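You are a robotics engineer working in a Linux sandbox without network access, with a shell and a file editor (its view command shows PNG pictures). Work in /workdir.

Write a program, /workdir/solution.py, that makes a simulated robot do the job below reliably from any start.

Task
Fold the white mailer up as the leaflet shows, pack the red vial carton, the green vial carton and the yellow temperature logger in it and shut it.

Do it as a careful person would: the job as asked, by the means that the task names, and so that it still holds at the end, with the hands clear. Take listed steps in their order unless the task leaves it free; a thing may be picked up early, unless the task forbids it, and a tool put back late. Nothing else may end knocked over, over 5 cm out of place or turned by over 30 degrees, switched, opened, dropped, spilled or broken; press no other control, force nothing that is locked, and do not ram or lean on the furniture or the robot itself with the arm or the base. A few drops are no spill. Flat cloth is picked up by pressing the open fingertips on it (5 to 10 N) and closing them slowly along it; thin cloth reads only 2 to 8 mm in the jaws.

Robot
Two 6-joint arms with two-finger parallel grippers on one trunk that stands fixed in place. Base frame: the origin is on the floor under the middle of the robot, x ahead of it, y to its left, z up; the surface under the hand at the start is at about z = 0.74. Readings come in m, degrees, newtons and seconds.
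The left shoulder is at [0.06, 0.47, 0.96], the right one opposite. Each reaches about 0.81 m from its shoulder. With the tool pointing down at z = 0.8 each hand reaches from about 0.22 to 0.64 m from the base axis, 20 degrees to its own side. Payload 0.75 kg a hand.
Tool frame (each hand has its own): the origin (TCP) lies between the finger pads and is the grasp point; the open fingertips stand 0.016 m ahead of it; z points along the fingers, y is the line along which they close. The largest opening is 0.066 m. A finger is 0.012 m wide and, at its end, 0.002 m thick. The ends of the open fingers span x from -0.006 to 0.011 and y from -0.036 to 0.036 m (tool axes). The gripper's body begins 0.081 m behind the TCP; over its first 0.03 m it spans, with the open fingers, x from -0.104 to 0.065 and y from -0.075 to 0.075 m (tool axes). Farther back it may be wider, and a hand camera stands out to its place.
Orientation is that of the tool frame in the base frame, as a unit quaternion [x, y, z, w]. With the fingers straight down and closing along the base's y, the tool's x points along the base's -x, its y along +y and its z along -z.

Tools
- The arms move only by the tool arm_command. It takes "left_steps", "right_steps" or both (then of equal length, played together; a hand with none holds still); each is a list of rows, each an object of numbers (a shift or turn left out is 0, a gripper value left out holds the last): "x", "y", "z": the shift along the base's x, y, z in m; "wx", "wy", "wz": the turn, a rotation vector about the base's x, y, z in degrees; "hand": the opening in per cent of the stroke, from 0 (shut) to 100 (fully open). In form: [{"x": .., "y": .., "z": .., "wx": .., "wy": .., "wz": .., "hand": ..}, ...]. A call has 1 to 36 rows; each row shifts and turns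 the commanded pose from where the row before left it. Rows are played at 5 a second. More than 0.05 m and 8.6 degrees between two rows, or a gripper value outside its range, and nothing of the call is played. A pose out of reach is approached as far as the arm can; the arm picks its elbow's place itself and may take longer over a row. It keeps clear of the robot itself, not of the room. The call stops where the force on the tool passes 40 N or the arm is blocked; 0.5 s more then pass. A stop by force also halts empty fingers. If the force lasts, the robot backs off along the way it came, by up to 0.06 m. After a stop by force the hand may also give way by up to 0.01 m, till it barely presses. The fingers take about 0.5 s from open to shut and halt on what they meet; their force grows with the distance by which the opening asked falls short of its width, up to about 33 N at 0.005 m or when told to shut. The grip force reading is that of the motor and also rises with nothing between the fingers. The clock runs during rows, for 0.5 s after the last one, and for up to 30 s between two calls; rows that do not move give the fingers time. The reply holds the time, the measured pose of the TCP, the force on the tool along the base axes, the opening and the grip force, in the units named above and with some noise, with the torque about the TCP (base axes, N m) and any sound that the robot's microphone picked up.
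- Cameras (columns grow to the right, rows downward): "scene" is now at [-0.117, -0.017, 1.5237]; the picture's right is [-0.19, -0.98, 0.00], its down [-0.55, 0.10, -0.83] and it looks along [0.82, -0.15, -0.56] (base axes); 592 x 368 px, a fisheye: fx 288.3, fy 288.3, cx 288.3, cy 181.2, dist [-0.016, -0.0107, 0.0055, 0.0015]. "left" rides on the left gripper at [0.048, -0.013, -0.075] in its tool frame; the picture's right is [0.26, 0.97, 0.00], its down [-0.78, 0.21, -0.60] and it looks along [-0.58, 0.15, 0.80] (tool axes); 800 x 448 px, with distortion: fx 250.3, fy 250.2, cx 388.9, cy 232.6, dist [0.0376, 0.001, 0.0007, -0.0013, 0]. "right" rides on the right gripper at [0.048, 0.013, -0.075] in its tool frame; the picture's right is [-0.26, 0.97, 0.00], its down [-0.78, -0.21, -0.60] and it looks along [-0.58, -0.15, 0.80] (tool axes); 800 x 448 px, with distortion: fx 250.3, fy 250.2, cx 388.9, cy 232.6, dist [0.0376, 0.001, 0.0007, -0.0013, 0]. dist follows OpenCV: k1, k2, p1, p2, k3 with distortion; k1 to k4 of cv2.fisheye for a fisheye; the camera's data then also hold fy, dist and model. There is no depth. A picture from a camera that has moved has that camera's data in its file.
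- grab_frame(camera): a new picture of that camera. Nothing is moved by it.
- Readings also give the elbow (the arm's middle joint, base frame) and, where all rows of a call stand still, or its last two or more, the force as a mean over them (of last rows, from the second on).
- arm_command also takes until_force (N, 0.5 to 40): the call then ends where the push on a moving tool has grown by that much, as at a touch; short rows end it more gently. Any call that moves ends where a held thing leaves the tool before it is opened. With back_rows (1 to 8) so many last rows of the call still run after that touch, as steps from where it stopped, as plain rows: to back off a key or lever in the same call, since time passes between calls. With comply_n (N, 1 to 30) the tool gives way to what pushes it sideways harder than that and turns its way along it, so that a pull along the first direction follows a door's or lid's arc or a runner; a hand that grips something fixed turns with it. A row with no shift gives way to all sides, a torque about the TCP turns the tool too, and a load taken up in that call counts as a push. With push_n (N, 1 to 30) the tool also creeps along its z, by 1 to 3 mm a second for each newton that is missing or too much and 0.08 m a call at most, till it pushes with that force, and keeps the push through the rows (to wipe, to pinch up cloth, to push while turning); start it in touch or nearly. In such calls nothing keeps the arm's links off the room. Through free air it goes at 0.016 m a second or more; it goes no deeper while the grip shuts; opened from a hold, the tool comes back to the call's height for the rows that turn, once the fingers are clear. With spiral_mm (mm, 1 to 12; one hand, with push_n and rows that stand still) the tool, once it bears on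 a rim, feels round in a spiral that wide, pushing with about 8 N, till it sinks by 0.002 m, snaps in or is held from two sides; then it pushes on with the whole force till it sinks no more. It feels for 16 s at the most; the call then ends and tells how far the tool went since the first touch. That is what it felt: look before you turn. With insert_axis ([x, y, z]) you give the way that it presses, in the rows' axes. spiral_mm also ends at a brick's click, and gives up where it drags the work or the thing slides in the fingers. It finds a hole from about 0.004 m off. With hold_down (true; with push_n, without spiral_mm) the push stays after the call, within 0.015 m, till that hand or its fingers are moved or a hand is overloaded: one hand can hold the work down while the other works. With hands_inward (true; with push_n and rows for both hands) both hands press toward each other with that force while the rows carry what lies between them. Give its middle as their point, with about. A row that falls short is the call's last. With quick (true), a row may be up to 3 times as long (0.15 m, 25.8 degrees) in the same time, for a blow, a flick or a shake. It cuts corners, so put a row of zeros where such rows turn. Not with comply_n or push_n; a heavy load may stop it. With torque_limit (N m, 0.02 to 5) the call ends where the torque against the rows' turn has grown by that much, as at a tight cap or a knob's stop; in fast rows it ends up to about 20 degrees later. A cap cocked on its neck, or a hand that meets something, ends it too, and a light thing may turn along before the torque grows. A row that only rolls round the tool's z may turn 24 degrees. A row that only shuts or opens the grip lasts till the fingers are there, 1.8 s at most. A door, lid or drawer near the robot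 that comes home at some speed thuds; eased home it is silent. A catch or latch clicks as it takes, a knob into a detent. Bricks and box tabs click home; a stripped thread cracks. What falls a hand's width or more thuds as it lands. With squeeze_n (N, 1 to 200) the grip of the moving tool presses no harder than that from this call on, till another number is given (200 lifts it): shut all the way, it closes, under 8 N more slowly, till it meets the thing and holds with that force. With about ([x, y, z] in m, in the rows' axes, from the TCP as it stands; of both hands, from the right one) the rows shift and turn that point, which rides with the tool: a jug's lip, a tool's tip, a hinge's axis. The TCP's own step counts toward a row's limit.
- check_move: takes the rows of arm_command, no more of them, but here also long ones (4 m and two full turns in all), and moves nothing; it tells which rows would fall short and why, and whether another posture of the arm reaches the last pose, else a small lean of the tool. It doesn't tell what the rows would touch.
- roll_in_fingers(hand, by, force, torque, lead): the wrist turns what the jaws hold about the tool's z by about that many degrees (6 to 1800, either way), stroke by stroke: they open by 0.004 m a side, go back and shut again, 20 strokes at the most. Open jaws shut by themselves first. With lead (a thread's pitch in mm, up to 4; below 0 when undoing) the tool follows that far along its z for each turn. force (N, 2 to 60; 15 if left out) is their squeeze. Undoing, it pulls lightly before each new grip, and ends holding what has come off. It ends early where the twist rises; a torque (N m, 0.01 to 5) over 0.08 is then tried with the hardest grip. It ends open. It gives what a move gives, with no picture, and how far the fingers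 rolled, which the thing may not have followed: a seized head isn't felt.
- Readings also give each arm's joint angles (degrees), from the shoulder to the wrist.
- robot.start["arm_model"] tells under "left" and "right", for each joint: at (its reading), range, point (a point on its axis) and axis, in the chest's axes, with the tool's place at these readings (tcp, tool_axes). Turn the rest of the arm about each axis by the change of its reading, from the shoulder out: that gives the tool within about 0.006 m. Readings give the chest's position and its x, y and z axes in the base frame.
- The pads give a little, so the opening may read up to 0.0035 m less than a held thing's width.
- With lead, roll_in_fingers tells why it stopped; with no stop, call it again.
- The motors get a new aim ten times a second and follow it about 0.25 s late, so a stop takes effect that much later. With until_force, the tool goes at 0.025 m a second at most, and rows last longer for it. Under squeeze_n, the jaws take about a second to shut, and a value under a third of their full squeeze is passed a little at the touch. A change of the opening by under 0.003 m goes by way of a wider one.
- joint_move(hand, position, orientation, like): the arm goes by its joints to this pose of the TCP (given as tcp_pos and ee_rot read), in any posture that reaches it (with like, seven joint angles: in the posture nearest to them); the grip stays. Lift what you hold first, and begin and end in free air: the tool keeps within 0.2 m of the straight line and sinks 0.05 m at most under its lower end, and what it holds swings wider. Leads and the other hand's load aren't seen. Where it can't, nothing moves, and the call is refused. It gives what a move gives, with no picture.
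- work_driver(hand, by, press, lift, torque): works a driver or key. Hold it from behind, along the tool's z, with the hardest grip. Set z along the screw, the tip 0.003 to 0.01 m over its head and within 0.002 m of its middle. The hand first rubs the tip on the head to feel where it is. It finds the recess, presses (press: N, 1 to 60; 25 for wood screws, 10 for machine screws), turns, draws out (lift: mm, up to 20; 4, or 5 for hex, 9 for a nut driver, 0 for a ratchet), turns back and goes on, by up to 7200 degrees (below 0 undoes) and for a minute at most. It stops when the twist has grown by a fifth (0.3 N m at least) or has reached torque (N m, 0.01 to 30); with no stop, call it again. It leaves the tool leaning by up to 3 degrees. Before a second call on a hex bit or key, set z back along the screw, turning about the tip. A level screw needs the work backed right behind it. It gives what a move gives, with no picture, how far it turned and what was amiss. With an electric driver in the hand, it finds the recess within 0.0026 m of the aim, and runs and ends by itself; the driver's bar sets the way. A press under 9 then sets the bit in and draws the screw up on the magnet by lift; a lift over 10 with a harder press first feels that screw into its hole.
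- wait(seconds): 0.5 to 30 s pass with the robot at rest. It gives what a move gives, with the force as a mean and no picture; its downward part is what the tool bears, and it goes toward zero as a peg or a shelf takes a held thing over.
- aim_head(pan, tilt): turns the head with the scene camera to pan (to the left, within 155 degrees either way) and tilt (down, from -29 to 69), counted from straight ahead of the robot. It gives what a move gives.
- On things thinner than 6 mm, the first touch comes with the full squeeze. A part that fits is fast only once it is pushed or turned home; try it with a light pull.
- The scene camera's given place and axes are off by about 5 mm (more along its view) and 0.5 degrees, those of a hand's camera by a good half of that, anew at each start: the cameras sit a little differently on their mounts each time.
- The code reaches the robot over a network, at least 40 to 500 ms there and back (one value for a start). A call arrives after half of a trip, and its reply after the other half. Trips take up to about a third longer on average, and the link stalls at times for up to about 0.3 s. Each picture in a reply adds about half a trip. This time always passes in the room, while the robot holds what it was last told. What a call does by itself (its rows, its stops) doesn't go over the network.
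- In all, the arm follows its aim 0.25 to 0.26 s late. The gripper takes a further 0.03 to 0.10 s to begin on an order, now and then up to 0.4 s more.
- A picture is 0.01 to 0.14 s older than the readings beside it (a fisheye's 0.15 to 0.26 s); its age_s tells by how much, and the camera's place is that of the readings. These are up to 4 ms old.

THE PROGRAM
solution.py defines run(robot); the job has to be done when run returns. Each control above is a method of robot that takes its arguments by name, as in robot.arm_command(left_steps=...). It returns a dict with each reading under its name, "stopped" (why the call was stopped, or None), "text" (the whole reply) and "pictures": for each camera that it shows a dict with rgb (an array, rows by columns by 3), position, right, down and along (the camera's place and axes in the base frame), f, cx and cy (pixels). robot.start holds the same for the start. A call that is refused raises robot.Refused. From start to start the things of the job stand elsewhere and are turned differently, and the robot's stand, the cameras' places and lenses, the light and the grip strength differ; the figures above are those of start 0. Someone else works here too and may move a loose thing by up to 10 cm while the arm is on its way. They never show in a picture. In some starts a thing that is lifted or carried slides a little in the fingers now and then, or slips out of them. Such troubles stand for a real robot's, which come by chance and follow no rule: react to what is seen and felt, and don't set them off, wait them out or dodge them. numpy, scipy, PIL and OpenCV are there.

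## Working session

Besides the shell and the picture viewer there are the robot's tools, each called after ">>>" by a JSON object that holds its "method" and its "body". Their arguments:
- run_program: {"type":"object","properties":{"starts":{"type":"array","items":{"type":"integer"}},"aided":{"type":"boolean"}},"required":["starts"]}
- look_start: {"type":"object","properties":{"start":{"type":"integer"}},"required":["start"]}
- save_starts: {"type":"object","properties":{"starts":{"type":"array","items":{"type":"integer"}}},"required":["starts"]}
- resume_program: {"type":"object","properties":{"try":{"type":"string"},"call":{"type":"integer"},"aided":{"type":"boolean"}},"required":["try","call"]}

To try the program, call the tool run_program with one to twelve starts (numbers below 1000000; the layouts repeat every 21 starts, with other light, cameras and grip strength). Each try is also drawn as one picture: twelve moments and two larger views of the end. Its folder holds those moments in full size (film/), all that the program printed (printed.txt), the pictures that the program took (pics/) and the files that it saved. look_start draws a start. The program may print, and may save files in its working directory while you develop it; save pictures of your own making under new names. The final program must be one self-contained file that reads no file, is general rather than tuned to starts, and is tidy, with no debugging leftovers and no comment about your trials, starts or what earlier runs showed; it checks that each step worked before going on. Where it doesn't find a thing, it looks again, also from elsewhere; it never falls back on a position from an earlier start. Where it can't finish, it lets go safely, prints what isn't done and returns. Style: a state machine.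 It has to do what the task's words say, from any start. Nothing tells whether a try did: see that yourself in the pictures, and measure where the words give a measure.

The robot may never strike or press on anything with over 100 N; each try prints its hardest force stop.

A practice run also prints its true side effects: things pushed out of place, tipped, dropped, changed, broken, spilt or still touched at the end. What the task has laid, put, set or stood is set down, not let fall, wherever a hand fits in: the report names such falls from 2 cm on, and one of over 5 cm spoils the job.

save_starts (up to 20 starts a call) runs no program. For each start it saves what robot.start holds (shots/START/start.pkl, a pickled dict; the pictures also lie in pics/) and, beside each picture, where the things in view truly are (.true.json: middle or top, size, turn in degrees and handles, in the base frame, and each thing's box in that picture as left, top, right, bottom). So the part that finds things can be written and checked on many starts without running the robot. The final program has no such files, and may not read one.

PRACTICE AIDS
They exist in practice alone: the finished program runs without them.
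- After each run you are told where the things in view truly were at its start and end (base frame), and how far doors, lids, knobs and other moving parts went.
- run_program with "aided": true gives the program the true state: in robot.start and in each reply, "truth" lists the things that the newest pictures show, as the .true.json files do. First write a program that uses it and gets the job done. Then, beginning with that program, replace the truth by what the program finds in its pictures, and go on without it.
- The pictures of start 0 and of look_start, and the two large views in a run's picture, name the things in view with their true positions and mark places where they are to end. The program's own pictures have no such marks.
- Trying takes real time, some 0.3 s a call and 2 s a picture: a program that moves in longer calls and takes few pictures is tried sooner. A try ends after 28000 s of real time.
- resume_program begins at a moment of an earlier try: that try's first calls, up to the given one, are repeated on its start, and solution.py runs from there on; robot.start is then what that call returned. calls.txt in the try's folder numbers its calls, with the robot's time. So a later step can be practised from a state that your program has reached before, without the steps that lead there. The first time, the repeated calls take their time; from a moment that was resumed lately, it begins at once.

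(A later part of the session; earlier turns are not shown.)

```bash
cd /workdir; cat dev/job.py
```

```text
# ---------------------------------------------------------------- handling the card

UP = np.array([0, 0, 1.0])


def hold(rig, hand, p, along, closing, camera, width=0.05, force=10):
    """Presses the card down with both fingertips."""
    at = lambda z: rig.box @ pose(mm(*p, z), along, closing, camera)
    off = at(40) @ shift(0, 0, -0.05)
    rig.travel(hand, [off, at(40), at(5)], width)
    rig.move({hand: [at(40), at(5.5)]}, speed=0.08, settle=1)
    rig.move({hand: at(5)}, speed=0.001, push={hand: (0, 0, -force)})


def let_go(rig, hand, away):
    rig.move({hand: hand.aimed})
    lifted = shift(0, 0, 0.008) @ hand.aimed
    rig.move({hand: [lifted, frame(rig.box[:3, :3] @ away) @ lifted]}, speed=0.1)


def pop(rig, hand, hinge, out, length, lean=0.15, force=7, top=45, rows=2, camera=(-1, 0, 0)):
    """Lifts a flat flap by the friction of one pad on its edge. hinge: a point of the crease; out: toward the edge."""
    box, out = rig.box, np.array(out, float)

    def at(degrees, r):
        a = np.radians(degrees)
        return box @ pose(hinge + r * (np.cos(a) * out + np.sin(a) * UP), -lean * out - UP, UP - out, camera, STROKE)

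    def load(degrees):
        a = np.radians(degrees)
        ray, tangent = np.cos(a) * out + np.sin(a) * UP, np.cos(a) * UP - np.sin(a) * out
        return box[:3, :3] @ (1.5 * min(1, degrees / 10) * tangent - force * ray)

    above, end = shift(0, 0, 0.09) @ at(0, length + 0.02), at(top + 10, length - 0.01)
    rig.travel(hand, [above, at(0, length), end], STROKE)
    down = -1.5 * UP
    for turn_ in range(2):
        rig.move({hand: shift(0, 0, 0.012) @ at(0, length + 0.008)})
        rig.move({hand: at(0, length + 0.006)}, speed=0.04, settle=2)
        rig.follow(hand, [(at(0, length + 0.002), down), (at(0, length - 0.002), down),
                          (at(0, length - 0.002), load(0) / 2 + down), (at(0, length - 0.002), load(0))])
        steps = [(at(t * top, length - 0.002 - t * 0.003), load(t * top)) for t in np.arange(1, rows + 1) / rows]
        rig.follow(hand, steps + [(end, load(top) / 2), (end, (0, 0, 0))])
        report(rig, 'top', hand, hand)
        rig.move({hand: at(25, length + 0.015)}, speed=0.07)
    rig.move({hand: above})


def pop2(rig, hand, hinge, out, length, lean=0.15, force=7, top=45, lift=2, camera=(-1, 0, 0)):
    box, out = rig.box, np.array(out, float)

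    def at(degrees, r):
        a = np.radians(degrees)
        return box @ pose(hinge + r * (np.cos(a) * out + np.sin(a) * UP), -lean * out - UP, UP - out, camera, STROKE)

    def load(degrees):
        a = np.radians(degrees)
        ray, tangent = np.cos(a) * out + np.sin(a) * UP, np.cos(a) * UP - np.sin(a) * out
        return box[:3, :3] @ (lift * min(1, degrees / 10) * tangent - force * ray)

    above = shift(0, 0, 0.09) @ at(0, length + 0.02)
    rig.travel(hand, [above, at(0, length), at(top, length)], STROKE)
    down = -2 * UP
    rig.move({hand: shift(0, 0, 0.012) @ at(0, length + 0.008)})
    rig.move({hand: at(0, length + 0.006)}, speed=0.04, settle=2)
    rig.follow(hand, [(at(0, length + 0.004), down), (at(0, length - 0.001), down),
                      (at(0, length - 0.001), load(0) / 2 + down), (at(0, length - 0.001), load(0) + down / 2)])
    steps = [(at(t * top, length - 0.001 - t * 0.002), load(t * top) * (1 - t * t / 2)) for t in (0.2, 0.45, 0.72, 1)]
    rig.follow(hand, steps + [(steps[-1][0], (0, 0, 0))])
    report(rig, 'top', hand, hand)
    rig.move({hand: at(25, length + 0.015)}, speed=0.07)


def edge_of(rig, name, u, v):
    return apply(folded(name, rig.angles), mm(u, v, 0))


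def hold_level(rig, hand, p, along, width=0.04, force=10, camera=UP):
    hold(rig, hand, p, along, cross(along, UP), camera, width, force)


def crease_wall(rig, wall, hand, helper):
    """Pinches the raised ear of the front or back wall, lays the wall over on the floor by it and stands it up."""
    s, f, box = hand.sign, 1 if wall == 'back' else -1, rig.box
    along, u = unit((0, -s * 0.72, -0.69)), f * 103

    def at(degrees):
        panel = folded(wall, {wall: degrees})
        normal = unit(cross(panel[:3, 0], along))
        return box @ aim(apply(panel, mm(u, s * 90, 1.5)) + 0.009 * cross(panel[:3, 0], normal), along, normal)

    def under(v, z, width, u=f * 88):
        return box @ frame(mm(u, s * v, z) + width / 2 * unit((0, -s * 0.69, 0.72)), (inv(box) @ at(0))[:3, :3])

    arc = [at(a) for a in range(0, 181, 10)]
    entry = [under(190, 80, STROKE), under(158, 12, STROKE), under(150, 5, STROKE)]
    away = arc[9] @ shift(0, 0, -0.12)
    rig.travel(hand, entry + arc + arc[:8:-1] + [away], STROKE)
    rig.move({hand: entry[1:]}, speed=0.08, settle=1)
    rig.move({hand: [under(130, 5, STROKE), under(120, 12, STROKE)]}, speed=0.04)
    rig.move({hand: under(104, 4, 0.028, u)}, speed=0.02, opening={hand: 0.028})
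    rig.move({hand: arc[0]}, speed=0.008, opening={hand: 0.006})
    rig.grip({hand: 0}); report(rig, f'pinched {hand.width} {np.degrees(hand.q)}', hand, hand)
    let_go(rig, helper, mm(0, -s * 60, 40))
    hold_level(rig, helper, (f * -10, -s * 150), (-0.3, s * 0.55, -0.78), width=0.03)

    def load(degrees):
        return -UP * np.interp(degrees, (0, 60, 120, 170), (0, 0, 4, 12))

    rig.follow(hand, [(at(a), load(a)) for a in range(6, 151, 6)]); report(rig, f'laid w {hand.width}', hand, None)
    rig.angles[wall] = 142
    let_go(rig, helper, mm(0, -s * 20, 90)); sync(rig)
    press_wall(rig, wall, helper, hand)


def press_wall(rig, wall, hand, holder):
    """Presses a wall that the other hand has laid over down toward the floor, and lets it rise."""
    s, f, box = hand.sign, 1 if wall == 'back' else -1, rig.box
    along = (-0.3 * (wall == 'back'), -s * 0.15, -1)

    def on(degrees, off=0):
        return box @ pose(apply(folded(wall, {wall: degrees}), mm(f * 108, s * 15, -off)), along, (0, 1, 0), (-f, 0, 0))

    away = frame(box[:3, :3] @ mm(f * 45, 0, 20)) @ on(100)
    rig.travel(hand, [shift(0, 0, 0.06) @ on(142), on(142), on(165), on(100), away], 0.02)
    rig.move({hand: on(142, 5)}, speed=0.06)
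    rig.follow(hand, [(on(144), -4 * UP), (on(148), -10 * UP)]); report(rig, f'press', hand, None)
    rig.move({holder: holder.tip})
    rig.grip({holder: 0.02})
    rig.move({holder: holder.aimed @ shift(0, 0, -0.1)}); report(rig, f'off', hand, holder)
    for a, force in ((153, 14), (157, 17), (160, 19)):
        rig.follow(hand, [(on(a), -force * UP)] * 2); report(rig, f'press {a}', hand, holder)
    rig.follow(hand, [(on(a), -max(0, a - 135) / 3 * UP) for a in range(155, 99, -8)])
    rig.move({hand: away}, speed=0.06)
    if wall == 'back':
        rig.move({hand: frame(box[:3, :3] @ mm(10, s * 170, 30)) @ away})
    rig.angles[wall] = 92


def pop_ear(rig, wall, hand, helper):
    s, f = hand.sign, 1 if wall == 'back' else -1
    hold_level(rig, helper, (f * 82, -s * 35), (-0.2, s * 0.3, -1), width=0.03)
    pop(rig, hand, mm(f * 84, s * 90, 0.6), (0, s, 0), 0.049)


EAR = [(190, -52, -52, 110), (160, -52, -52, 50), (112, -52, -52), (124, -20, -20), (126, 12, -12), (111, 34, -12),
       (88, 40, -10, 28, 3), (74, 38, -8, 28, 6), (67, 29, -6, 28, 6), (68, 14, -5, 28, 2), (70, 0, 0), (70, 0, 0),
       (73, 26, 0), (80, 40, 2, 25), (82, 43, 4, 25), (100, 40, 0, 25), (160, 37, -10, 90)]


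def ear_keys(box, wall, s, angle):
    """Keys for folding an ear: the outer finger stays outside the wall while the inner one goes round the crease."""
    return [wall_key(box, wall, s, angle, *key) for key in EAR]


def fold_ear(rig, wall, hand, angle):
    keys = ear_keys(rig.box, wall, hand.sign, angle)
    rig.travel(hand, [key[0] for key in keys], 0)
    rig.stroke(hand, keys[1:3], speed=0.08)
    rig.stroke(hand, keys[3:6]); report(rig, 'half', hand, None)
    rig.stroke(hand, keys[6:12]); report(rig, 'flat', hand, None)
    rig.stroke(hand, keys[12:], speed=0.07); report(rig, 'off', hand, hand)


def press(rig, hand, force):
    rig.move({hand: shift(0, 0, -0.0002) @ hand.aimed}, speed=0.0005, push={hand: -force * UP})


def stand_inside(rig, hand, v=38, width=0.051, square=0):
    """Holds the floor down, with the backs of the fingers as stops for the front and back walls."""
    hold(rig, hand, (0, hand.sign * v), (0, -hand.sign * 0.25, -1), (1, 0, 0), UP, 0.03, 4)
    if square:
        rig.grip({hand: square}); report(rig, 'square', hand, hand)
    rig.grip({hand: width})
    press(rig, hand, 13)


def slide(rig, goal, v):
    """Presses both hands on the side flaps and slides the mailer to a goal."""
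    both = list(rig.hands.values())

    def at(hand, box, z):
        return pose(apply(box, mm(-25, hand.sign * v, z)), (-0.1, -0.7 * hand.sign, -1), (0, 1, 0))

    for hand in both:
        rig.travel(hand, [at(hand, rig.box, 80), at(hand, rig.box, 3), at(hand, goal, 3)], 0)
    rig.move({h: at(h, rig.box, 5) for h in both}, speed=0.07, settle=1)
    rig.move({h: at(h, rig.box, 4) for h in both}, speed=0.003, push={h: -7 * UP for h in both})
    push = {h: 2.5 * unit((at(h, goal, 0) - at(h, rig.box, 0))[:3, 3] + 1e-6) - 7 * UP for h in both}
    rig.move({h: at(h, goal, 4) for h in both}, speed=0.04, push=push)
    rig.move({h: shift(0, 0, 0.003) @ h.tip for h in both})
    rig.move({h: at(h, goal, 80) for h in both}, speed=0.1)
    rig.box = goal


def side_key(box, s, v, z, lean, width, toward=0.0, push=(0, 0, 0)):
    """The outer fingertip at (v, z), the hand leaning outward."""
    c, n = np.cos(np.radians(lean)), np.sin(np.radians(lean))
    return (box @ pose(mm(0, s * v, z), (toward, -s * n, -c), (0, -s * c, n), span=width / 1000), width / 1000,
            box[:3, :3] @ push)


LIFT = [(262, 70, 56, 66), (240, 8, 59, 66), (180, 7, 59, 66), (176, 20, 59, 66), (162, 42, 57, 66), (140, 60, 54, 66),
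        (116, 70, 50, 66), (150, 58, 52, 66), (215, 62, 52, 66), (240, 70, 52, 0)]
SWEEP = [(230, 24, 50, 0), (180, 28, 50, 0), (158, 55, 50, 0), (128, 75, 45, 0), (97, 82, 42, 0)]
ROLL = [(30, 12, 42), (60, 17, 42), (90, 23, 38), (120, 32, 27), (145, 40, 14)]
SHUT = [(98, 26, -4, 32), (98, 17, -4, 24), (97.5, 18, -4, 12), (92, 18, -4, 0)]


def roll_side(rig, hand):
    s = hand.sign
    for _ in range(4):
        pop2(rig, hand, mm(0, s * 93.2, 0.6), (0, s, 0), 0.131)
        sync(rig, hand)
        print('gap', edge_of(rig, hand.side + ' inner', 0, s * 224)[2] * 1e3)
        if edge_of(rig, hand.side + ' inner', 0, s * 224)[2] > 0.011:
            break
    lift, sweep, shut = ([side_key(rig.box, s, *key) for key in keys] for keys in (LIFT, SWEEP, SHUT))
    roll = [roll_key(rig.box, s, *key) for key in ROLL]
    rig.travel(hand, [key[0] for key in lift + sweep + roll + shut], STROKE)
    rig.move({hand: lift[1][0]}, settle=1)
    rig.stroke(hand, lift[2:3], speed=0.05); report(rig, 'under', hand, hand)
    rig.stroke(hand, lift[3:7], speed=0.05); report(rig, 'lifted', hand, hand)
    rig.stroke(hand, lift[7:], speed=0.08); sync(rig, hand)
    sweep, shut = ([side_key(rig.box, s, *key) for key in keys] for keys in (SWEEP, SHUT))
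    roll = [roll_key(rig.box, s, *key) for key in ROLL]
    rig.stroke(hand, sweep, speed=0.06); report(rig, 'up', hand, hand)
    for _ in range(2):
        rig.stroke(hand, roll[:-1]); report(rig, 'over', hand, hand)
        rig.stroke(hand, roll[-1:] + shut[:2]); report(rig, 'down', hand, hand)
        rig.stroke(hand, shut[2:])
        rig.grip({hand: 0}); report(rig, f'shut {hand.width}', hand, hand)
        rig.heard = ''
        rig.grip({hand: 0}, squeeze_n=12)
        for z, force in ((15, 5), (13, 8), (12, 10)):
            rig.follow(hand, [(side_key(rig.box, s, 92, z, -4, 0)[0], -force * UP)] * 2)
            if 'click' in rig.heard:
                break
        rig.move({hand: shift(0, 0, 0.004) @ hand.tip})
        report(rig, f'slid {hand.width}', hand, hand)
        rig.grip({hand: 0.024}, squeeze_n=200)
        if 'click' in rig.heard:
            break
        roll = roll[2:]
        rig.stroke(hand, shut[:1] + roll[::-1], speed=0.06)
    rig.move({hand: side_key(rig.box, s, 102, 100, 0, 24)[0]})


def wall_key(box, wall, s, angle, v, inner, outer, h=28, force=0):
    """A key for jaws that reach along a wall from its side, their pads so far inside and outside of it."""
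    f = 1 if wall == 'back' else -1
    p = mm(f * (54 + h), s * v, 1.5 + (inner + outer) / 2)
    tip = box @ folded(wall, {wall: angle}) @ pose(p, (-f * 0.44, -s * 0.9, 0), UP, camera=(-f, 0, 0))
    return tip, (inner - outer) / 1000, -s * force * box[:3, 1]


def wing_grip(box, s, wall, lid, flip=0):
    """Fingertips on a wing of the lid, just outside its crease."""
    panel, along = folded('lid', {'back': wall, 'lid': lid}), unit((0, -s * 0.9, -0.43))
    normal = unit(cross(panel[:3, 0], along))
    p = apply(panel, mm(170, s * 82, 1.5)) + 0.008 * cross(panel[:3, 0], normal)
    return box @ aim(p, along, normal) @ turn((0, 0, 1), flip)


def hold_floor(rig, hand, u, v, force=14, width=0.05):
    hold(rig, hand, (u, v), (0.3, 0, -1), (0, 1, 0), (1, 0, 0), width, force)


def bend_lid(rig, hand, helper):
    """Bends the lid back, out of the way, by one of its wings."""
    hold(rig, helper, (-40, hand.sign * 30), (0.15, hand.sign * 0.1, -1), (1, 0, 0), UP, 0, 14); sync(rig, hand)
    arc = [wing_grip(rig.box, hand.sign, 94, lid, FLIP) for lid in range(0, -104, -5)]
    back = shift(0, 0, -0.085)
    rig.travel(hand, [arc[0] @ back] + arc + [arc[10] @ back], 0.04)
    rig.move({hand: arc[0]}, speed=0.06, settle=1)
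    rig.grip({hand: 0}); report(rig, f'pinched {hand.width}', hand, hand)
    rig.move({hand: arc[1:]}, speed=0.05); report(rig, f'bent {hand.width}', hand, hand)
    rig.move({hand: arc[:9:-1]}, speed=0.06); report(rig, f'back {hand.width}', hand, hand)
    rig.angles['lid'] = -50
    rig.grip({hand: 0.04})
    rig.move({hand: arc[10] @ back})
    let_go(rig, helper, mm(-10, 0, 90))
FLIP = 0


def roll_key(box, s, angle, r, lean, outer=95.5):
    """The outer fingertip at the side wall, the inner one on the rolled part, r from its crease."""
    half, a, b = np.radians([angle / 2, angle, lean])
    v = 93.2 - 6.8 * np.sin(half) - r * np.sin(a) + 2.5 * np.cos(a)
    z = 64.6 + 6.8 * np.cos(half) + r * np.cos(a) + 2.5 * np.sin(a)
    width = (outer - v) / np.cos(b)
    return side_key(box, s, outer, z - width * np.sin(b), lean, width)


def leave_inside(rig, hand, goal=None):
    """Ends the hold on the floor, after sliding the mailer to a goal if there is one."""
    if goal is not None:
        there = goal @ inv(rig.box) @ hand.aimed
        rig.move({hand: hand.aimed}, push={hand: -7 * UP})
        rig.move({hand: there}, speed=0.04, push={hand: 2.5 * unit((there - hand.aimed)[:3, 3] + 1e-6) - 7 * UP})
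        rig.box = goal
    rig.move({hand: hand.aimed})
    rig.grip({hand: 0.03})
    let_go(rig, hand, mm(0, hand.sign * 25, 110))


# ---------------------------------------------------------------- the things to pack

def grip_on(place, item, end=0, roll=0):
    """Fingertips across a thing that lies at a place, the camera toward one of its ends."""
    return (place @ turn(UP, end) @ shift(0, 0, item.grip_height) @ turn((1, 0, 0), roll)
            @ pose((0, 0, 0), (0.25, 0, -1), (0, 1, 0), camera=(1, 0, 0)))


def grasp_of(rig, hand, item, way, ends):
    """The route of the fingertips that takes a thing along a way, leaning off the robot's base as far as needed."""
    height = way[0][2, 3] - TABLE
    for lean in (0, 12, 22, 30):
        options = []
        for end in (0, 180):
            grasp = grip_on(item.pose, item, end, -lean * np.sign((item.pose @ turn(UP, end))[0, 1]))
            for other in ends:
                route = [grasp @ shift(0, 0, -0.07), grasp, shift(0, 0, height) @ grasp]
                route += [grip_on(place, item, other) for place in way]
                try:
                    q = hand.posture_for(route)
                except Trouble:
                    continue
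                centres, radii = hand.balls(hand.joints_for(grasp, q)[0])
                if (np.linalg.norm(centres - np.clip(centres, *DECK), axis=1) - radii).min() > 0.004:
                    options.append((gap(grasp, route[-1])[1] + 10 * np.abs(q - hand.q).sum(), len(options), route))
        if options:
            return min(options)[2]
    raise Trouble(f'the {hand.side} hand cannot reach the {item.name}')


def carry(rig, hand, item, way, ends=(0, 180)):
    above, grasp, *over, end = route = grasp_of(rig, hand, item, way, ends)
    rig.travel(hand, route, item.size[1] + 0.02)
    rig.move({hand: grasp}, speed=0.08, settle=1)
    rig.grip({hand: 0}, squeeze_n=15); report(rig, f'grasped {hand.width}', hand, hand)
    rig.move({hand: over}, settle=1)
    rig.move({hand: shift(0, 0, 0.012) @ end}, speed=0.06, settle=2)
    rig.move({hand: end}, speed=0.03); report(rig, f'down {hand.width}', hand, hand)
    rig.grip({hand: item.size[1] + 0.006}, squeeze_n=200)
    rig.move({hand: [over[-1], over[-1] @ shift(0, 0, -0.03)]})
    item.pose = way[-1]


def pack(rig, hand, item, v):
    way = [(-15, hand.sign * 210, 85), (-15, v, 85), (0, v, 85), (0, v, 4)]
    carry(rig, hand, item, [rig.box @ frame(mm(*p)) for p in way], (0,))


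class Item:
    def __init__(self, name, size):
        self.name, self.size, self.pose = name, np.array(size), None
        self.grip_height = max(0.005, self.size[2] - 0.017)


def true_item(rig, name):
    t = next(t for t in rig.last_truth if t['name'] == name)
    item = Item(name, t['size']); item.pose = on_table(*t['centre'][:2], t['yaw'])
    return item


# ---------------------------------------------------------------- the lid

def tuck_grip(box, s, lid, tuck, flip=1):
    """Fingertips on the tuck flap, from its side."""
    panel = folded('tuck', {'back': 90, 'lid': lid, 'tuck': tuck})
    return box @ panel @ pose(mm(244, s * 58, 1.5), (-0.3, -s, 0), UP, (-flip, 0, 0))


def fold_tuck(rig, hand, top=146):
    s, lid = hand.sign, rig.angles['lid']
    arc = [tuck_grip(rig.box, s, lid, a) for a in np.linspace(0, top, 14)]
    back = shift(0, 0, -0.05)
    rig.travel(hand, [arc[0] @ back] + arc + [arc[6] @ back], 0.03)
    rig.move({hand: arc[0]}, speed=0.06, settle=1)
    rig.grip({hand: 0}); report(rig, f'pinched {hand.width}', hand, hand)
    rig.move({hand: arc[1:]}, speed=0.05); report(rig, f'bent {hand.width}', hand, hand)
    rig.move({hand: arc[:5:-1]}, speed=0.06); report(rig, f'back {hand.width}', hand, hand)
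    rig.grip({hand: 0.03})
    rig.move({hand: arc[6] @ back})


def lid_key(box, s, lid, v, inner, outer, force=0, h=58):
    """A key for jaws that reach along the lid from its side, their pads so far inside and outside of it."""
    p = mm(117 + h, s * v, 1.5 + (inner + outer) / 2)
    tip = box @ folded('lid', {'back': 90, 'lid': lid}) @ pose(p, (-0.3, -s * 0.95, 0), UP, camera=(-1, 0, 0))
    return tip, (inner - outer) / 1000, -s * force * box[:3, 1]


WING = [(0, 190, -30, -30), (0, 150, -20, -20), (0, 122, -14, -14), (12, 122, 4, -14), (22, 114, 24, -14), (22, 100, 36, -14),
        (15, 80, 42, -10, 3), (5, 66, 40, -8, 6), (0, 57, 30, -6, 6), (0, 56, 14, -5, 2), (0, 58, 0, 0), (0, 58, 0, 0),
        (0, 62, 26, 0), (0, 72, 44, -2), (0, 78, 50, -2), (0, 100, 50, -4), (0, 160, 45, -12)]


def fold_wing(rig, hand):
    lid = rig.angles['lid']
    keys = [lid_key(rig.box, hand.sign, lid + key[0], *key[1:]) for key in WING]
    rig.travel(hand, [key[0] for key in keys], 0)
    rig.stroke(hand, keys[1:3], speed=0.08)
    rig.stroke(hand, keys[3:11]); report(rig, 'flat', hand, hand)
    rig.stroke(hand, keys[11:], speed=0.07); report(rig, 'off', hand, hand)


def hold_tray(rig, hand):
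    hold(rig, hand, (-10, hand.sign * 5), (0, -hand.sign * 0.25, -1), (1, 0, 0), UP, 0.022, 12)


CORNERS = mm((5.3, 2, 0), (5.3, -2, 0), (-5.3, 2, 0), (-5.3, -2, 0))


def hold_ridge(rig, hand, force=8):
    """Lays both fingers across the top of a side wall, from outside, and presses."""
    s = hand.sign
    at = lambda z: rig.box @ pose(mm(-22, s * 76, z), (0, -s * 0.92, -0.39), (1, 0, 0), -UP)
    rig.travel(hand, [at(95) @ shift(0, 0, -0.05), at(95), at(70)], 0.025)
    rig.move({hand: [at(85), at(71)]}, speed=0.08, settle=2)
    rig.move({hand: at(69)}, speed=0.004, push={hand: -force * UP})


def back_up(rig, hand):
    """Lays the back of a finger along the back wall, as a stop."""
    s = hand.sign
    along = (-0.44, -s * 0.81, -0.39)
    at = lambda u, z: rig.box @ pose(mm(u, s * 6, z), along, cross(along, UP), -UP)
    rig.travel(hand, [at(70, 90), at(66, 38), at(58, 38)], 0)
    rig.move({hand: at(66, 38)}, speed=0.08, settle=2)
    rig.move({hand: at(58.5, 38)}, speed=0.02)


def close_key(box, s, lid, tuck, lean, width=0.046, d=43, v=-3, off=(0, 0, 0)):
    """The front fingertip on the tuck flap's outer face, the other one over the lid."""
    panel = folded('tuck', {'back': 90, 'lid': lid, 'tuck': tuck})
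    along = (-0.05 + 0.4 * lean, -s * 0.84, -0.52 + 0.09 * lean)
    closing = cross((0, 1, 0), along) * -1
    tip = aim((0, 0, 0), along, closing)
    corner = apply(tip, mm(0, -2, 0))
    corner = corner + tip[:3, 0] * 0.0053 * np.tanh(5 * tip[:3, 0] @ panel[:3, 2])
    p = apply(panel, mm(221.5 + d, s * v, 0)) - corner + mm(*off)
    return box @ pose(p, along, closing, (0, s, 0), span=width)


CLOSE = [(-45, 68, 0), (-30, 74, 0.05), (-15, 79, 0.15), (0, 84, 0.3), (12, 89, 0.5), (30, 98, 0.75), (42, 106, 1), (52, 111, 1),
         (58, 112, 1), (62, 112, 1)]


def close_lid(rig, hand, helper):
    s = hand.sign
    hold_ridge(rig, helper); report(rig, 'ridge', helper, None)
    keys = [close_key(rig.box, s, *key) for key in CLOSE]
    start = [close_key(rig.box, s, *CLOSE[0], off=off) for off in ((20, 0, 60), (20, 0, 0))]
    end = [close_key(rig.box, s, *CLOSE[-1], off=off) for off in ((-16, 0, 2), (-18, 0, -20), (-18, 0, -38))]
    rig.travel(hand, start + keys + end, 0.046)
    rig.move({hand: start[1]}, speed=0.08, settle=1)
    rig.move({hand: keys[:5]}, speed=0.06); report(rig, f'up', hand, None)
    rig.angles.update(lid=15, tuck=82)
    rig.move({helper: helper.aimed})
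    rig.move({helper: shift(0, 0, 0.01) @ helper.aimed})
    let_go(rig, helper, mm(0, -s * 60, 10))
    back_up(rig, helper); report(rig, 'backed', helper, None)
    checkpoint(rig, 'backed')
    for key, tag in zip(keys[5:] + end, CLOSE[5:] + [1, 2, 3]):
        rig.move({hand: key}, speed=0.05); report(rig, f'close {tag}', hand, None)
    rig.move({hand: shift(-0.01, 0, 0.08) @ hand.aimed}); report(rig, 'off', hand, hand)
    rig.angles.update(lid=90, tuck=90)
```

```bash
cd /workdir; cat dev/rig.py dev/e4.py dev/debug.py
```

```text
# ---------------------------------------------------------------- the arms

TIP = shift(0.0034, 0, 0.016)        # the middle of the fingertips, in the tool frame
STROKE = 0.066
PARKED = np.radians([15, 0, 95])      # the first three joints of an arm that is out of the way
# How far a joint's command has to lead it, going down and going up in angle.
LEAD = np.radians([[-0.2, -1.85, -0.65, -0.2, -0.35, -0.3], [0.2, 0.0, 0.05, 0.3, 0.3, 0.3]])
STIFFNESS = np.array([130.0, 170, 230, 15, 45, 12])      # of the joints, N m/rad
# Errors of one arm: joint offsets, the camera's turn on its mount, the shift of the hand, sag of two joints.
ERROR_SIGMA = np.r_[np.radians([1, 1.5, 1.5, 2, 2, 2]), np.radians([0.3] * 3), [0.0015] * 3, np.radians([1.5] * 2)]


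FINGER_BALLS = np.array([(3, 1, 11, 6), (2, 5, -5, 11), (1, 9, -22, 16), (-1, 13, -45, 22), (-2, 14, -66, 26)]) / 1000
PALM_BALLS = np.array([(-8, y, -94, 30) for y in (-56, -28, 0, 28, 56)] + [(48, 0, -90, 36), (-80, 0, -120, 42)]
                      + [(0, 0, z, 42) for z in (-130, -170, -210)]) / 1000
DECK = np.array([(-0.3, -0.6, 0.78), (0.165, 0.6, 0.92)])      # the robot's own base, as a box


def aim(p, along, closing):
    """Fingertip pose: at p, the fingers pointing along a direction and closing along (about) another."""
    z = unit(along)
    y = unit(np.asarray(closing, float) - z * np.dot(closing, z))
    return frame(p, np.array([cross(y, z), y, z]).T)


def percent(width):
    return float(np.clip(100 * width / STROKE, 0, 100))


class Hand:
    """One arm: its readings, its command, and how its true pose differs from the read one."""

    def __init__(self, side, start):
        self.side = side
        self.sign = 1 if side == 'left' else -1
        self.chain = Chain(start['arm_model'][side], frame(start['chest position'], np.array(start['chest axes']).T))
        self.error = np.zeros(len(ERROR_SIGMA))
        self.read(start)
        self.mount = inv(self.tcp) @ View(start['pictures'][side]).reported
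        self.mount_read = self.mount
        self.opening = self.width
        self.stopped()

    def read(self, reply):
        self.tcp = frame(reply[self.side + '_tcp_pos'], Rotation.from_quat(reply[self.side + '_ee_rot']).as_matrix())
        self.q = self.chain.ik(self.tcp, np.radians(np.array(reply[self.side + '_joint angles'])[JOINTS]))[0]
        self.width = reply[self.side + '_gripper_width']
        self.force = np.array(reply[self.side + '_wrist_force'])

    def offsets(self, q, error):
        _, points, axes = self.chain.links(q)
        lever = lambda j, k: cross(points[k] - points[j], (0, 0, -1)) @ axes[j]
        sag = [0, error[12] * (lever(1, 2) + 2 * lever(1, 5) - 1.2), error[13] * (3 * lever(2, 5) - 0.8), 0, 0, 0]
        return error[:6] + sag

    def true_tcp(self, q, error=None):
        error = self.error if error is None else error
        return self.chain.fk(q + self.offsets(q, error)) @ frame(error[9:12])

    def camera(self, q, error=None):
        error = self.error if error is None else error
        turned = rotm(error[6:9])
        tip = TIP[:3, 3]
        return self.true_tcp(q, error) @ frame(tip - turned @ tip, turned) @ self.mount

    @property
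    def tip(self):
        """True pose of the fingertips."""
        return self.true_tcp(self.q) @ TIP

    @property
    def aimed(self):
        """Where the fingertips were last told to be."""
        return self.true_tcp(self.goal) @ TIP

    def balls(self, q):
        """Centres and radii of balls that fill the gripper and the forearm."""
        T, joints, _ = self.chain.links(q + self.error[:6])
        finger = FINGER_BALLS + (0, self.width / 2, 0, 0)
        tool = np.vstack([finger, finger * (1, -1, 1, 1), PALM_BALLS])
        forearm = np.linspace(joints[2], joints[4], 8)
        return np.vstack([apply(T, tool[:, :3]), forearm]), np.r_[tool[:, 3], [0.04] * 8]

    def joints_for(self, tip, q):
        """Joint readings at which the fingertips truly have this pose, and by how much that falls short."""
        q, miss = self.chain.ik(tip @ inv(TIP) @ frame(-self.error[9:12]), q + self.error[:6])
        return q - self.offsets(q - self.error[:6], self.error), miss

    def trace(self, route, q):
        """Joint readings along a route from a first guess, or None where it cannot be followed."""
        out = [self.joints_for(route[0], q)[0]]
        for a, b in zip(route[:1] + route, route):
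            d, angle = gap(a, b)
            for t in np.linspace(0, 1, int(max(d / 0.025, angle / 8)) + 2)[1:]:
                q, miss = self.joints_for(blend(a, b, t), out[-1])
                if miss > 0.002:
                    return None
                out.append(q)
        return np.array(out)

    def postures(self, tip):
        """The joint readings, one set for each way the wrist can lie, that give a fingertip pose."""
        for wrist in ((0, 70, 90), (0, -50, -90), (100, 50, 0), (-100, 50, 0), (0, 70, -90), (0, -50, 90)):
            q, miss = self.joints_for(tip, np.radians(np.r_[30, 30, 100, wrist]))
            if miss < 0.002:
                other = q * (1, 1, 1, 1, -1, 1) - np.pi * np.sign(q) * (0, 0, 0, 1, 0, 1)
                return [q, self.joints_for(tip, other)[0]]
        return []

    def posture_for(self, route):
        """The joint readings at the start of a route from which it is followed best."""
        best, least = None, np.inf
        for q in self.postures(route[0]):
            path = self.trace(route, q)
            if path is not None:
                room = np.minimum(path - self.chain.limits[:, 0], self.chain.limits[:, 1] - path).min()
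                room = min(room, np.abs(path[:, 4]).min() - 0.1)      # a straight wrist cannot steer
                cost = 10 * max(0, 0.3 - room) + 0.3 * np.abs(path[0] - self.q).sum() + 0.2 * np.abs(path[:, 3]).max()
                if cost < least:
                    best, least = path[0], cost
        if best is None:
            raise Trouble(f'the {self.side} hand cannot reach its work')
        return best

    def row_to(self, goal, lead):
        """The row (tool pose and opening) that commands these joint readings, with this lead over the friction."""
        T, J = self.chain.jacobian(goal)
        load = J.T @ np.r_[self.push, cross(T[:3, :3] @ TIP[:3, 3], self.push)]
        self.goal, self.lead = goal, lead
        return {'pose': self.chain.fk(goal + lead + load / STIFFNESS)}

    def row_along(self, goal):
        return self.row_to(goal, np.clip(self.lead + 10 * (goal - self.goal), *LEAD))

    def stopped(self):
        self.command, self.goal, self.lead, self.push = self.tcp, self.q, np.zeros(6), np.zeros(3)


def split_long_rows(rows):
    """Cuts rows (hand -> list) that are longer than the robot takes into equal parts; gives each its pose."""
    out, last = {hand: [] for hand in rows}, {hand: hand.command for hand in rows}
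    for both in zip(*rows.values()):
        goals = {hand: row.get('pose', last[hand]) for hand, row in zip(rows, both)}
        parts = 1 + int(max((gap(last[hand], goals[hand]) / np.array([0.049, 8.5])).max() for hand in rows))
        for hand, row in zip(rows, both):
            out[hand] += [dict(row, pose=blend(last[hand], goals[hand], (i + 1) / parts)) for i in range(parts)]
        last = goals
    return out


def as_steps(start, rows):
    """Rows in the robot's own form: each a shift and a turn from the one before."""
    steps = []
    for before, row in zip([start] + [row['pose'] for row in rows], rows):
        change = np.r_[(row['pose'] - before)[:3, 3], np.degrees(rotv(row['pose'] @ inv(before)))]
        steps.append(dict(zip(('x', 'y', 'z', 'wx', 'wy', 'wz'), change.tolist())))
        if 'hand' in row:
            steps[-1]['hand'] = row['hand']
    return steps


class Trouble(Exception):
    """A step did not work."""


class Rig:
    """Both arms and the cameras."""

    heard = ''

    def __init__(self, robot):
        self.robot = robot
        self.reply = robot.start
        self.hands = {side: Hand(side, robot.start) for side in SIDES}
        self.left, self.right = self.hands['left'], self.hands['right']

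    def take(self, reply):
        self.reply = reply
        self.heard += ''.join(re.findall(r'heard: (.*)', reply['text']))
        for hand in self.hands.values():
            hand.read(reply)
        debug_take(self)
        return reply

    def command(self, hand, T, q):
        """Goes to a tool pose by the joints; afterwards the commanded pose is known exactly."""
        self.take(self.robot.joint_move(hand=hand.side, position=T[:3, 3].tolist(),
                                        orientation=Rotation.from_matrix(T[:3, :3]).as_quat().tolist(),
                                        like=np.degrees(np.insert(q, 2, 0)).tolist()))
        hand.command = T

    def jump(self, hand, q, halvings=3):
        """Goes straight by the joints to these readings, in halves where the tool would swing wide."""
        path = np.array([hand.chain.fk(p)[:3, 3] for p in np.linspace(hand.q, q, 9)])
        swing = np.linalg.norm(path - np.linspace(path[0], path[-1], 9), axis=1).max()
        whole = not halvings or (swing < 0.12 and path[:, 2].min() > min(path[0, 2], path[-1, 2]) - 0.025)
        if whole:
            try:
                self.command(hand, hand.chain.fk(q), q)
            except self.robot.Refused as refusal:
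                if not halvings:
                    raise Trouble(f'the {hand.side} arm cannot go there ({refusal})')
                whole = False
        if not whole:
            middles = [hand.q + t * (q - hand.q) for t in (0.5, 0.4, 0.6, 0.3, 0.7)]
            self.jump(hand, max(middles, key=lambda p: min(abs(p[4]), 0.25)), halvings - 1)
            return self.jump(hand, q, halvings - 1)
        if self.reply['stopped'] or np.abs(q - hand.q).max() > 0.5 or gap(hand.tcp, hand.command)[0] > 0.06:
            hand.stopped()
            raise Trouble(f'the {hand.side} arm did not arrive ({self.reply["stopped"]})')
        hand.goal, hand.lead, hand.push = hand.q, q - hand.q, np.zeros(3)

    def other(self, hand):
        return self.right if hand is self.left else self.left

    def obstacles(self):
        """Points on everything that stands on the table."""
        return np.vstack([apply(self.box @ folded(name, self.angles), GRIDS[name]) for name in PANELS])

    def way_to(self, hand, goal):
        """Joint readings to pass on a way to a goal that keeps clear of everything."""
        things, (others, sizes) = cKDTree(self.obstacles()), self.other(hand).balls(self.other(hand).q)

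        def clearance(q):
            centres, radii = hand.balls(q)
            deck = np.linalg.norm(centres - np.clip(centres, *DECK), axis=1) + 0.015
            arm = (np.linalg.norm(centres[:, None] - others, axis=2) - sizes).min(1)
            return (np.min([things.query(centres)[0], centres[:, 2] - TABLE, deck, arm], 0) - radii).min()

        ends = [(q, hand.chain.fk(q), clearance(q)) for q in (hand.q, goal)]

        def free(a, b):
            for q in np.linspace(a, b, int(np.abs(b - a).max() / 0.04) + 3)[1:]:
                wanted = min([0.035] + [room - 0.002 + 0.06 * np.abs(q - end).max() for end, _, room in ends])
                if clearance(q) < wanted:
                    return False
            return True

        if free(hand.q, goal):
            return [goal]
        random = np.random.default_rng(0)
        sides = []
        for q, T, _ in ends:
            moved = [shift(0, hand.sign * out, up) @ T @ shift(0, 0, -back)
                     for up in (0, 0.08, 0.16, 0.24) for back in (0, 0.1) for out in (0, 0.1)]
            vias = [hand.chain.ik(pose, q)[0] for pose in moved[1:]] + [np.r_[PARKED, q[3:]]]
            vias += [np.clip(q + random.normal(0, 0.3, 6), *hand.chain.limits.T) for _ in range(15)]
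            sides.append([q] + [via for via in vias if free(q, via)])
        ways = [[a, *via, b] for a in sides[0] for b in sides[1]
                for via in ([], [np.r_[PARKED, a[3:]], np.r_[PARKED, b[3:]]])]
        length = lambda way: (0.3 * len(way) + np.abs(np.diff([hand.q, *way, goal], axis=0) * (2, 2, 2, 1, 1, 1)).max(1).sum())
        for way in sorted(ways, key=length):
            if all(free(a, b) for a, b in zip(way, way[1:])):
                way = [hand.q, *way, goal]
                return [b for a, b in zip(way, way[1:]) if np.abs(a - b).max() > 1e-3]
        raise Trouble(f'the {hand.side} hand finds no free way')

    def go(self, hand, goal):
        for q in self.way_to(hand, goal):
            self.jump(hand, q)

    def park(self, hand):
        self.go(hand, np.r_[PARKED, hand.q[3:]])

    def travel(self, hand, route, opening=None):
        """Goes through free air to the start of a route, in the posture that suits all of it."""
        q = hand.posture_for(route)
        if opening is not None and opening < hand.width - 0.002:
            self.grip({hand: opening})
        self.go(hand, q)
        if opening is not None and opening > hand.width + 0.002:
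            self.grip({hand: opening})

    def play(self, rows, **options):
        """Plays rows for one or both hands."""
        rows = split_long_rows(rows)
        while count := min(36, *map(len, rows.values())):
            steps = {hand.side + '_steps': as_steps(hand.command, part[:count]) for hand, part in rows.items()}
            reply = self.take(self.robot.arm_command(**steps, **options))
            why = reply['stopped'] or ('out of reach' if 'out of reach' in reply['text'] else '')
            slipped = re.search(r'row (\d+).*held thing left', why)
            if why and not slipped:
                for hand in self.hands.values():
                    if reply['stopped'] or f'{hand.side} hand out of reach' in reply['text']:
                        hand.stopped()
                raise Trouble(f'the arm was stopped ({why})')
            count = int(slipped[1]) if slipped else count
            for hand, part in rows.items():
                hand.command, rows[hand] = part[count - 1]['pose'], part[count:]
            if slipped:     # card that gives way in the jaws counts as a thing that has left them
                for hand in self.hands.values():
                    self.command(hand, hand.command, hand.q)

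    def move(self, paths, speed=0.12, spin=30, opening=None, push=None, settle=0, **options):
        """Takes the fingertips along paths (hand -> pose or list of poses, of equal lengths)."""
        paths = {hand: [hand.aimed] + (path if isinstance(path, list) else [path]) for hand, path in paths.items()}
        legs = len(next(iter(paths.values()))) - 1
        cost = [max(max(d / speed, a / spin) for d, a in (gap(path[i], path[i + 1]) for path in paths.values()))
                for i in range(legs)]
        clock = np.r_[0, np.cumsum(np.array(cost) + 1e-6)]
        count = int(np.ceil(clock[-1] * 5))
        goals = {hand: [] for hand in paths}
        for hand, path in paths.items():
            q = hand.goal
            for t in np.arange(1, count + 1) * clock[-1] / count:
                i = min(np.searchsorted(clock, t) - 1, legs - 1)
                q, miss = hand.joints_for(blend(path[i], path[i + 1], (t - clock[i]) / (clock[i + 1] - clock[i])), q)
                if miss > 0.003:
                    raise Trouble(f'the {hand.side} hand cannot reach {np.round(path[i + 1][:3, 3], 3)}')
                goals[hand].append(q)
        rows = {hand: [] for hand in paths}
        for hand in paths:
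            before, after = hand.push, np.array((push or {}).get(hand, (0, 0, 0)), float)
            for i, q in enumerate(goals[hand]):
                hand.push = before + (after - before) * min(1, (i + 1) / min(count, 3))
                rows[hand].append(hand.row_along(q))
        for hand, width in (opening or {}).items():
            told = before = hand.opening
            for i, row in enumerate(rows[hand]):
                now = before + (width - before) * (i + 1) / count
                if i + 1 == count or min(abs(now - told), abs(width - now)) > 0.0035:
                    row['hand'], told = percent(now), now
            hand.opening = width
        self.play(rows, **options)
        self.settle(list(paths), settle)

    def follow(self, hand, steps):
        """One row for each (fingertip pose, push)."""
        rows = []
        for tip, push in steps:
            hand.push = np.array(push, float)
            rows.append(hand.row_along(hand.joints_for(tip, hand.goal)[0]))
        self.play({hand: rows})

    def stroke(self, hand, keys, speed=0.04, spin=30):
        """Takes one hand through (fingertip pose, opening, push) keys, all three changing together."""
        rows, last, told = [], (hand.aimed, hand.opening, hand.push), hand.opening
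        for key in keys:
            d, angle = gap(last[0], key[0])
            count = max(1, round(5 * max((d + abs(key[1] - last[1]) / 2) / speed, angle / spin)))
            for t in np.arange(1, count + 1) / count:
                q, miss = hand.joints_for(blend(last[0], key[0], t), hand.goal)
                if miss > 0.003:
                    raise Trouble(f'the {hand.side} hand cannot reach {np.round(key[0][:3, 3], 3)}')
                hand.push = (1 - t) * np.array(last[2], float) + t * np.array(key[2], float)
                rows.append(hand.row_along(q))
                width = (1 - t) * last[1] + t * key[1]
                if abs(width - told) > 0.0032 or (width == 0 < told):
                    rows[-1]['hand'], told = percent(width), width
            last = key
        hand.opening = told
        self.play({hand: rows})

    def settle(self, hands, tries=2, within=0.001):
        """Corrects for what the friction has left between goal and reading."""
        for _ in range(tries):
            rows = {}
            for hand in hands:
                off = gap(hand.tip, hand.aimed)
                if off[0] > within or off[1] > 1.0:
                    e = hand.goal - hand.q
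                    edge = np.where(e > 0, np.maximum(LEAD[1], hand.lead), np.minimum(LEAD[0], hand.lead))
                    near = np.abs(edge - hand.lead) < np.radians(0.25)
                    lead = np.where(near, hand.lead + e, edge)
                    lead = np.where(np.abs(e) < np.radians(0.07), hand.lead, lead)
                    rows[hand] = [hand.row_to(hand.goal, np.clip(lead, LEAD[0] - 0.015, LEAD[1] + 0.015)), {}]
            if not rows:
                return
            self.play(rows)

    def grip(self, widths, **options):
        for hand, width in widths.items():
            hand.opening = width
        self.play({hand: [{'hand': percent(width)}, {}] for hand, width in widths.items()}, **options)

    def look(self, hand=None):
        """A picture from a hand (with the camera's true pose) or from the head."""
        name = hand.side if hand else 'scene'
        reply = self.robot.grab_frame(camera=name)
        view = View(reply['pictures'][name])
        view.hand = hand
        if hand:
            view.q = hand.chain.ik(view.reported @ inv(hand.mount_read), hand.q)[0]
            view.pose = hand.camera(view.q)
            view.opening = hand.width
        debug_view(self, view, reply)
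        return view
def run(robot):
  try:
    rig,_=make_rig(robot); L,R=rig.left,rig.right
    sync(rig)
    items=[true_item(rig,n) for n in ('yellow temperature logger','green vial carton','red vial carton')]
    hold_tray(rig,L); sync(rig)
    fold_tuck(rig,R); sync(rig,R)
    fold_wing(rig,R); sync(rig,R)
    rig.park(R); leave_inside(rig,L,on_table(0.365,0.015,0)); rig.park(L); sync(rig)
    hold_tray(rig,R); sync(rig)
    fold_wing(rig,L); sync(rig,L)
    rig.park(L); leave_inside(rig,R); rig.park(R); sync(rig)
    checkpoint(rig,'wings')
    for item,h,v in zip(items,(R,L,L),(0,-40,40)):
        pack(rig,h,item,v); rig.park(h); sync(rig)
    print([(t['name'],apply(inv(rig.box),t['centre'])*1e3,t['yaw']) for t in rig.last_truth if t['name'] in [i.name for i in items]])
    checkpoint(rig,'packed')
    close_lid(rig,R,L); rig.park(R); let_go(rig,L,mm(15,30,60)); rig.park(L); sync(rig)
    checkpoint(rig,'shut')
  finally: debug_save()
import pickle
np.set_printoptions(suppress=True, precision=1, linewidth=200)
LOG = []
TRUTH = {}
def debug_view(rig, view, reply):
    name = view.hand.side if view.hand else 'scene'
    rig.last_truth = reply.get('truth') or []
    for t in reply.get('truth') or []:
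        TRUTH[t['name'].replace('white mailer ', '')] = dict(t, time=rig.reply['time'])
    LOG.append(dict(cam=name, pic=reply['pictures'][name], pose=view.pose, truth=reply.get('truth'), time=rig.reply['time'],
                    q={s: h.q for s, h in rig.hands.items()}, lead={s: h.lead for s, h in rig.hands.items()}, tip={s: h.tip for s, h in rig.hands.items()},
                    width={s: h.width for s, h in rig.hands.items()}, box=getattr(rig, 'box', None)))
TAKES = []
def debug_take(rig):
    TAKES.append((rig.robot.n, {s: (h.command, h.q, h.force, np.array(rig.reply[s + '_ft_torque']), h.aimed, h.tip, h.push) for s, h in rig.hands.items()}))
def debug_save():
    pickle.dump(LOG, open('log.pkl', 'wb')); pickle.dump(TAKES, open('takes.pkl', 'wb'))
import base64
RESUME = None
class Counted:
    def __init__(s, robot, n=0): s._r = robot; s.n = n; s.start = robot.start; s.Refused = robot.Refused
    def __getattr__(s, k):
        f = getattr(s._r, k)
        def g(**kw):
            s.n += 1
            r = f(**kw)
            odd = [l for l in r['text'].split('\n') if not l.startswith(('time:', 'left_', 'right_', 'chest ', 'head pan', 'taken', 'left joints allow', 'right joints allow', 'truth', 'stops so far'))]
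            if odd: print(f'<{s.n}>', ' / '.join(odd)[:400])
            return r
        return g
import io, types
class _P(pickle.Pickler):
    def persistent_id(s, o):
        if isinstance(o, type) and o.__module__ == Rig.__module__: return o.__name__
        if isinstance(o, Counted): return 'ROBOT'
    def reducer_override(s, o):
        if isinstance(o, View): return (int, ())
        if type(o).__module__ == Rig.__module__ and not isinstance(o, (type, Counted)): return (object.__new__, (type(o),), o.__dict__)
        return NotImplemented
def checkpoint(rig, name, extra=None):
    rig.reply = {k: v for k, v in rig.reply.items() if k != 'pictures'}
    with open(f'ck_{name}.pkl', 'wb') as f: _P(f).dump((rig.robot.n, rig, extra))
    print('CHECKPOINT', name, rig.robot.n, 't', rig.reply['time'])
def make_rig(robot):
    c = Counted(robot)
    if RESUME is None:
        return Rig(c), None
    class U(pickle.Unpickler):
        def persistent_load(s, n): return c if n == 'ROBOT' else globals()[n]
    c.n, rig, extra = U(io.BytesIO(base64.b64decode(RESUME))).load()
    for h in rig.hands.values(): h.__dict__.setdefault('opening', h.width)
    return rig, extra
SHOWN = {}
def changed(n, a):
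    if abs(SHOWN.get(n, 0) - a) < 1.5: return False
    SHOWN[n] = a; return True
def angles_now(rig, *names):
    T = {t['name'].replace('white mailer ', ''): t for t in rig.last_truth}
    s = ' '.join(f"{n}={t['now']:.0f}" for n, t in T.items() if 'now' in t and changed(n, t['now'])).replace('left ', 'L').replace('right ', 'R').replace(' wall', '').replace('lid wing', 'wing')
    m = T.get('white mailer')
    return s + (f" | box {m['centre'][0]*1e3:.0f} {m['centre'][1]*1e3:.0f} {m['centre'][2]*1e3-741:.0f} {m['yaw']+90:.0f} t{m['tilt']}" if m else '')
I = lambda v: ','.join(f'{x:.0f}' for x in v)
def report(rig, tag, hand=None, cam='none'):
    if cam != 'none': rig.look(cam)
    else: rig.last_truth = rig.reply.get('truth') or []
    extra = ''
    if hand: extra = f"off {I((inv(rig.box) @ hand.tip - inv(rig.box) @ hand.aimed)[:3, 3] * 1e3)} F {I(hand.force)}"
    print(f"[{rig.robot.n}] {tag}", extra, angles_now(rig))
```

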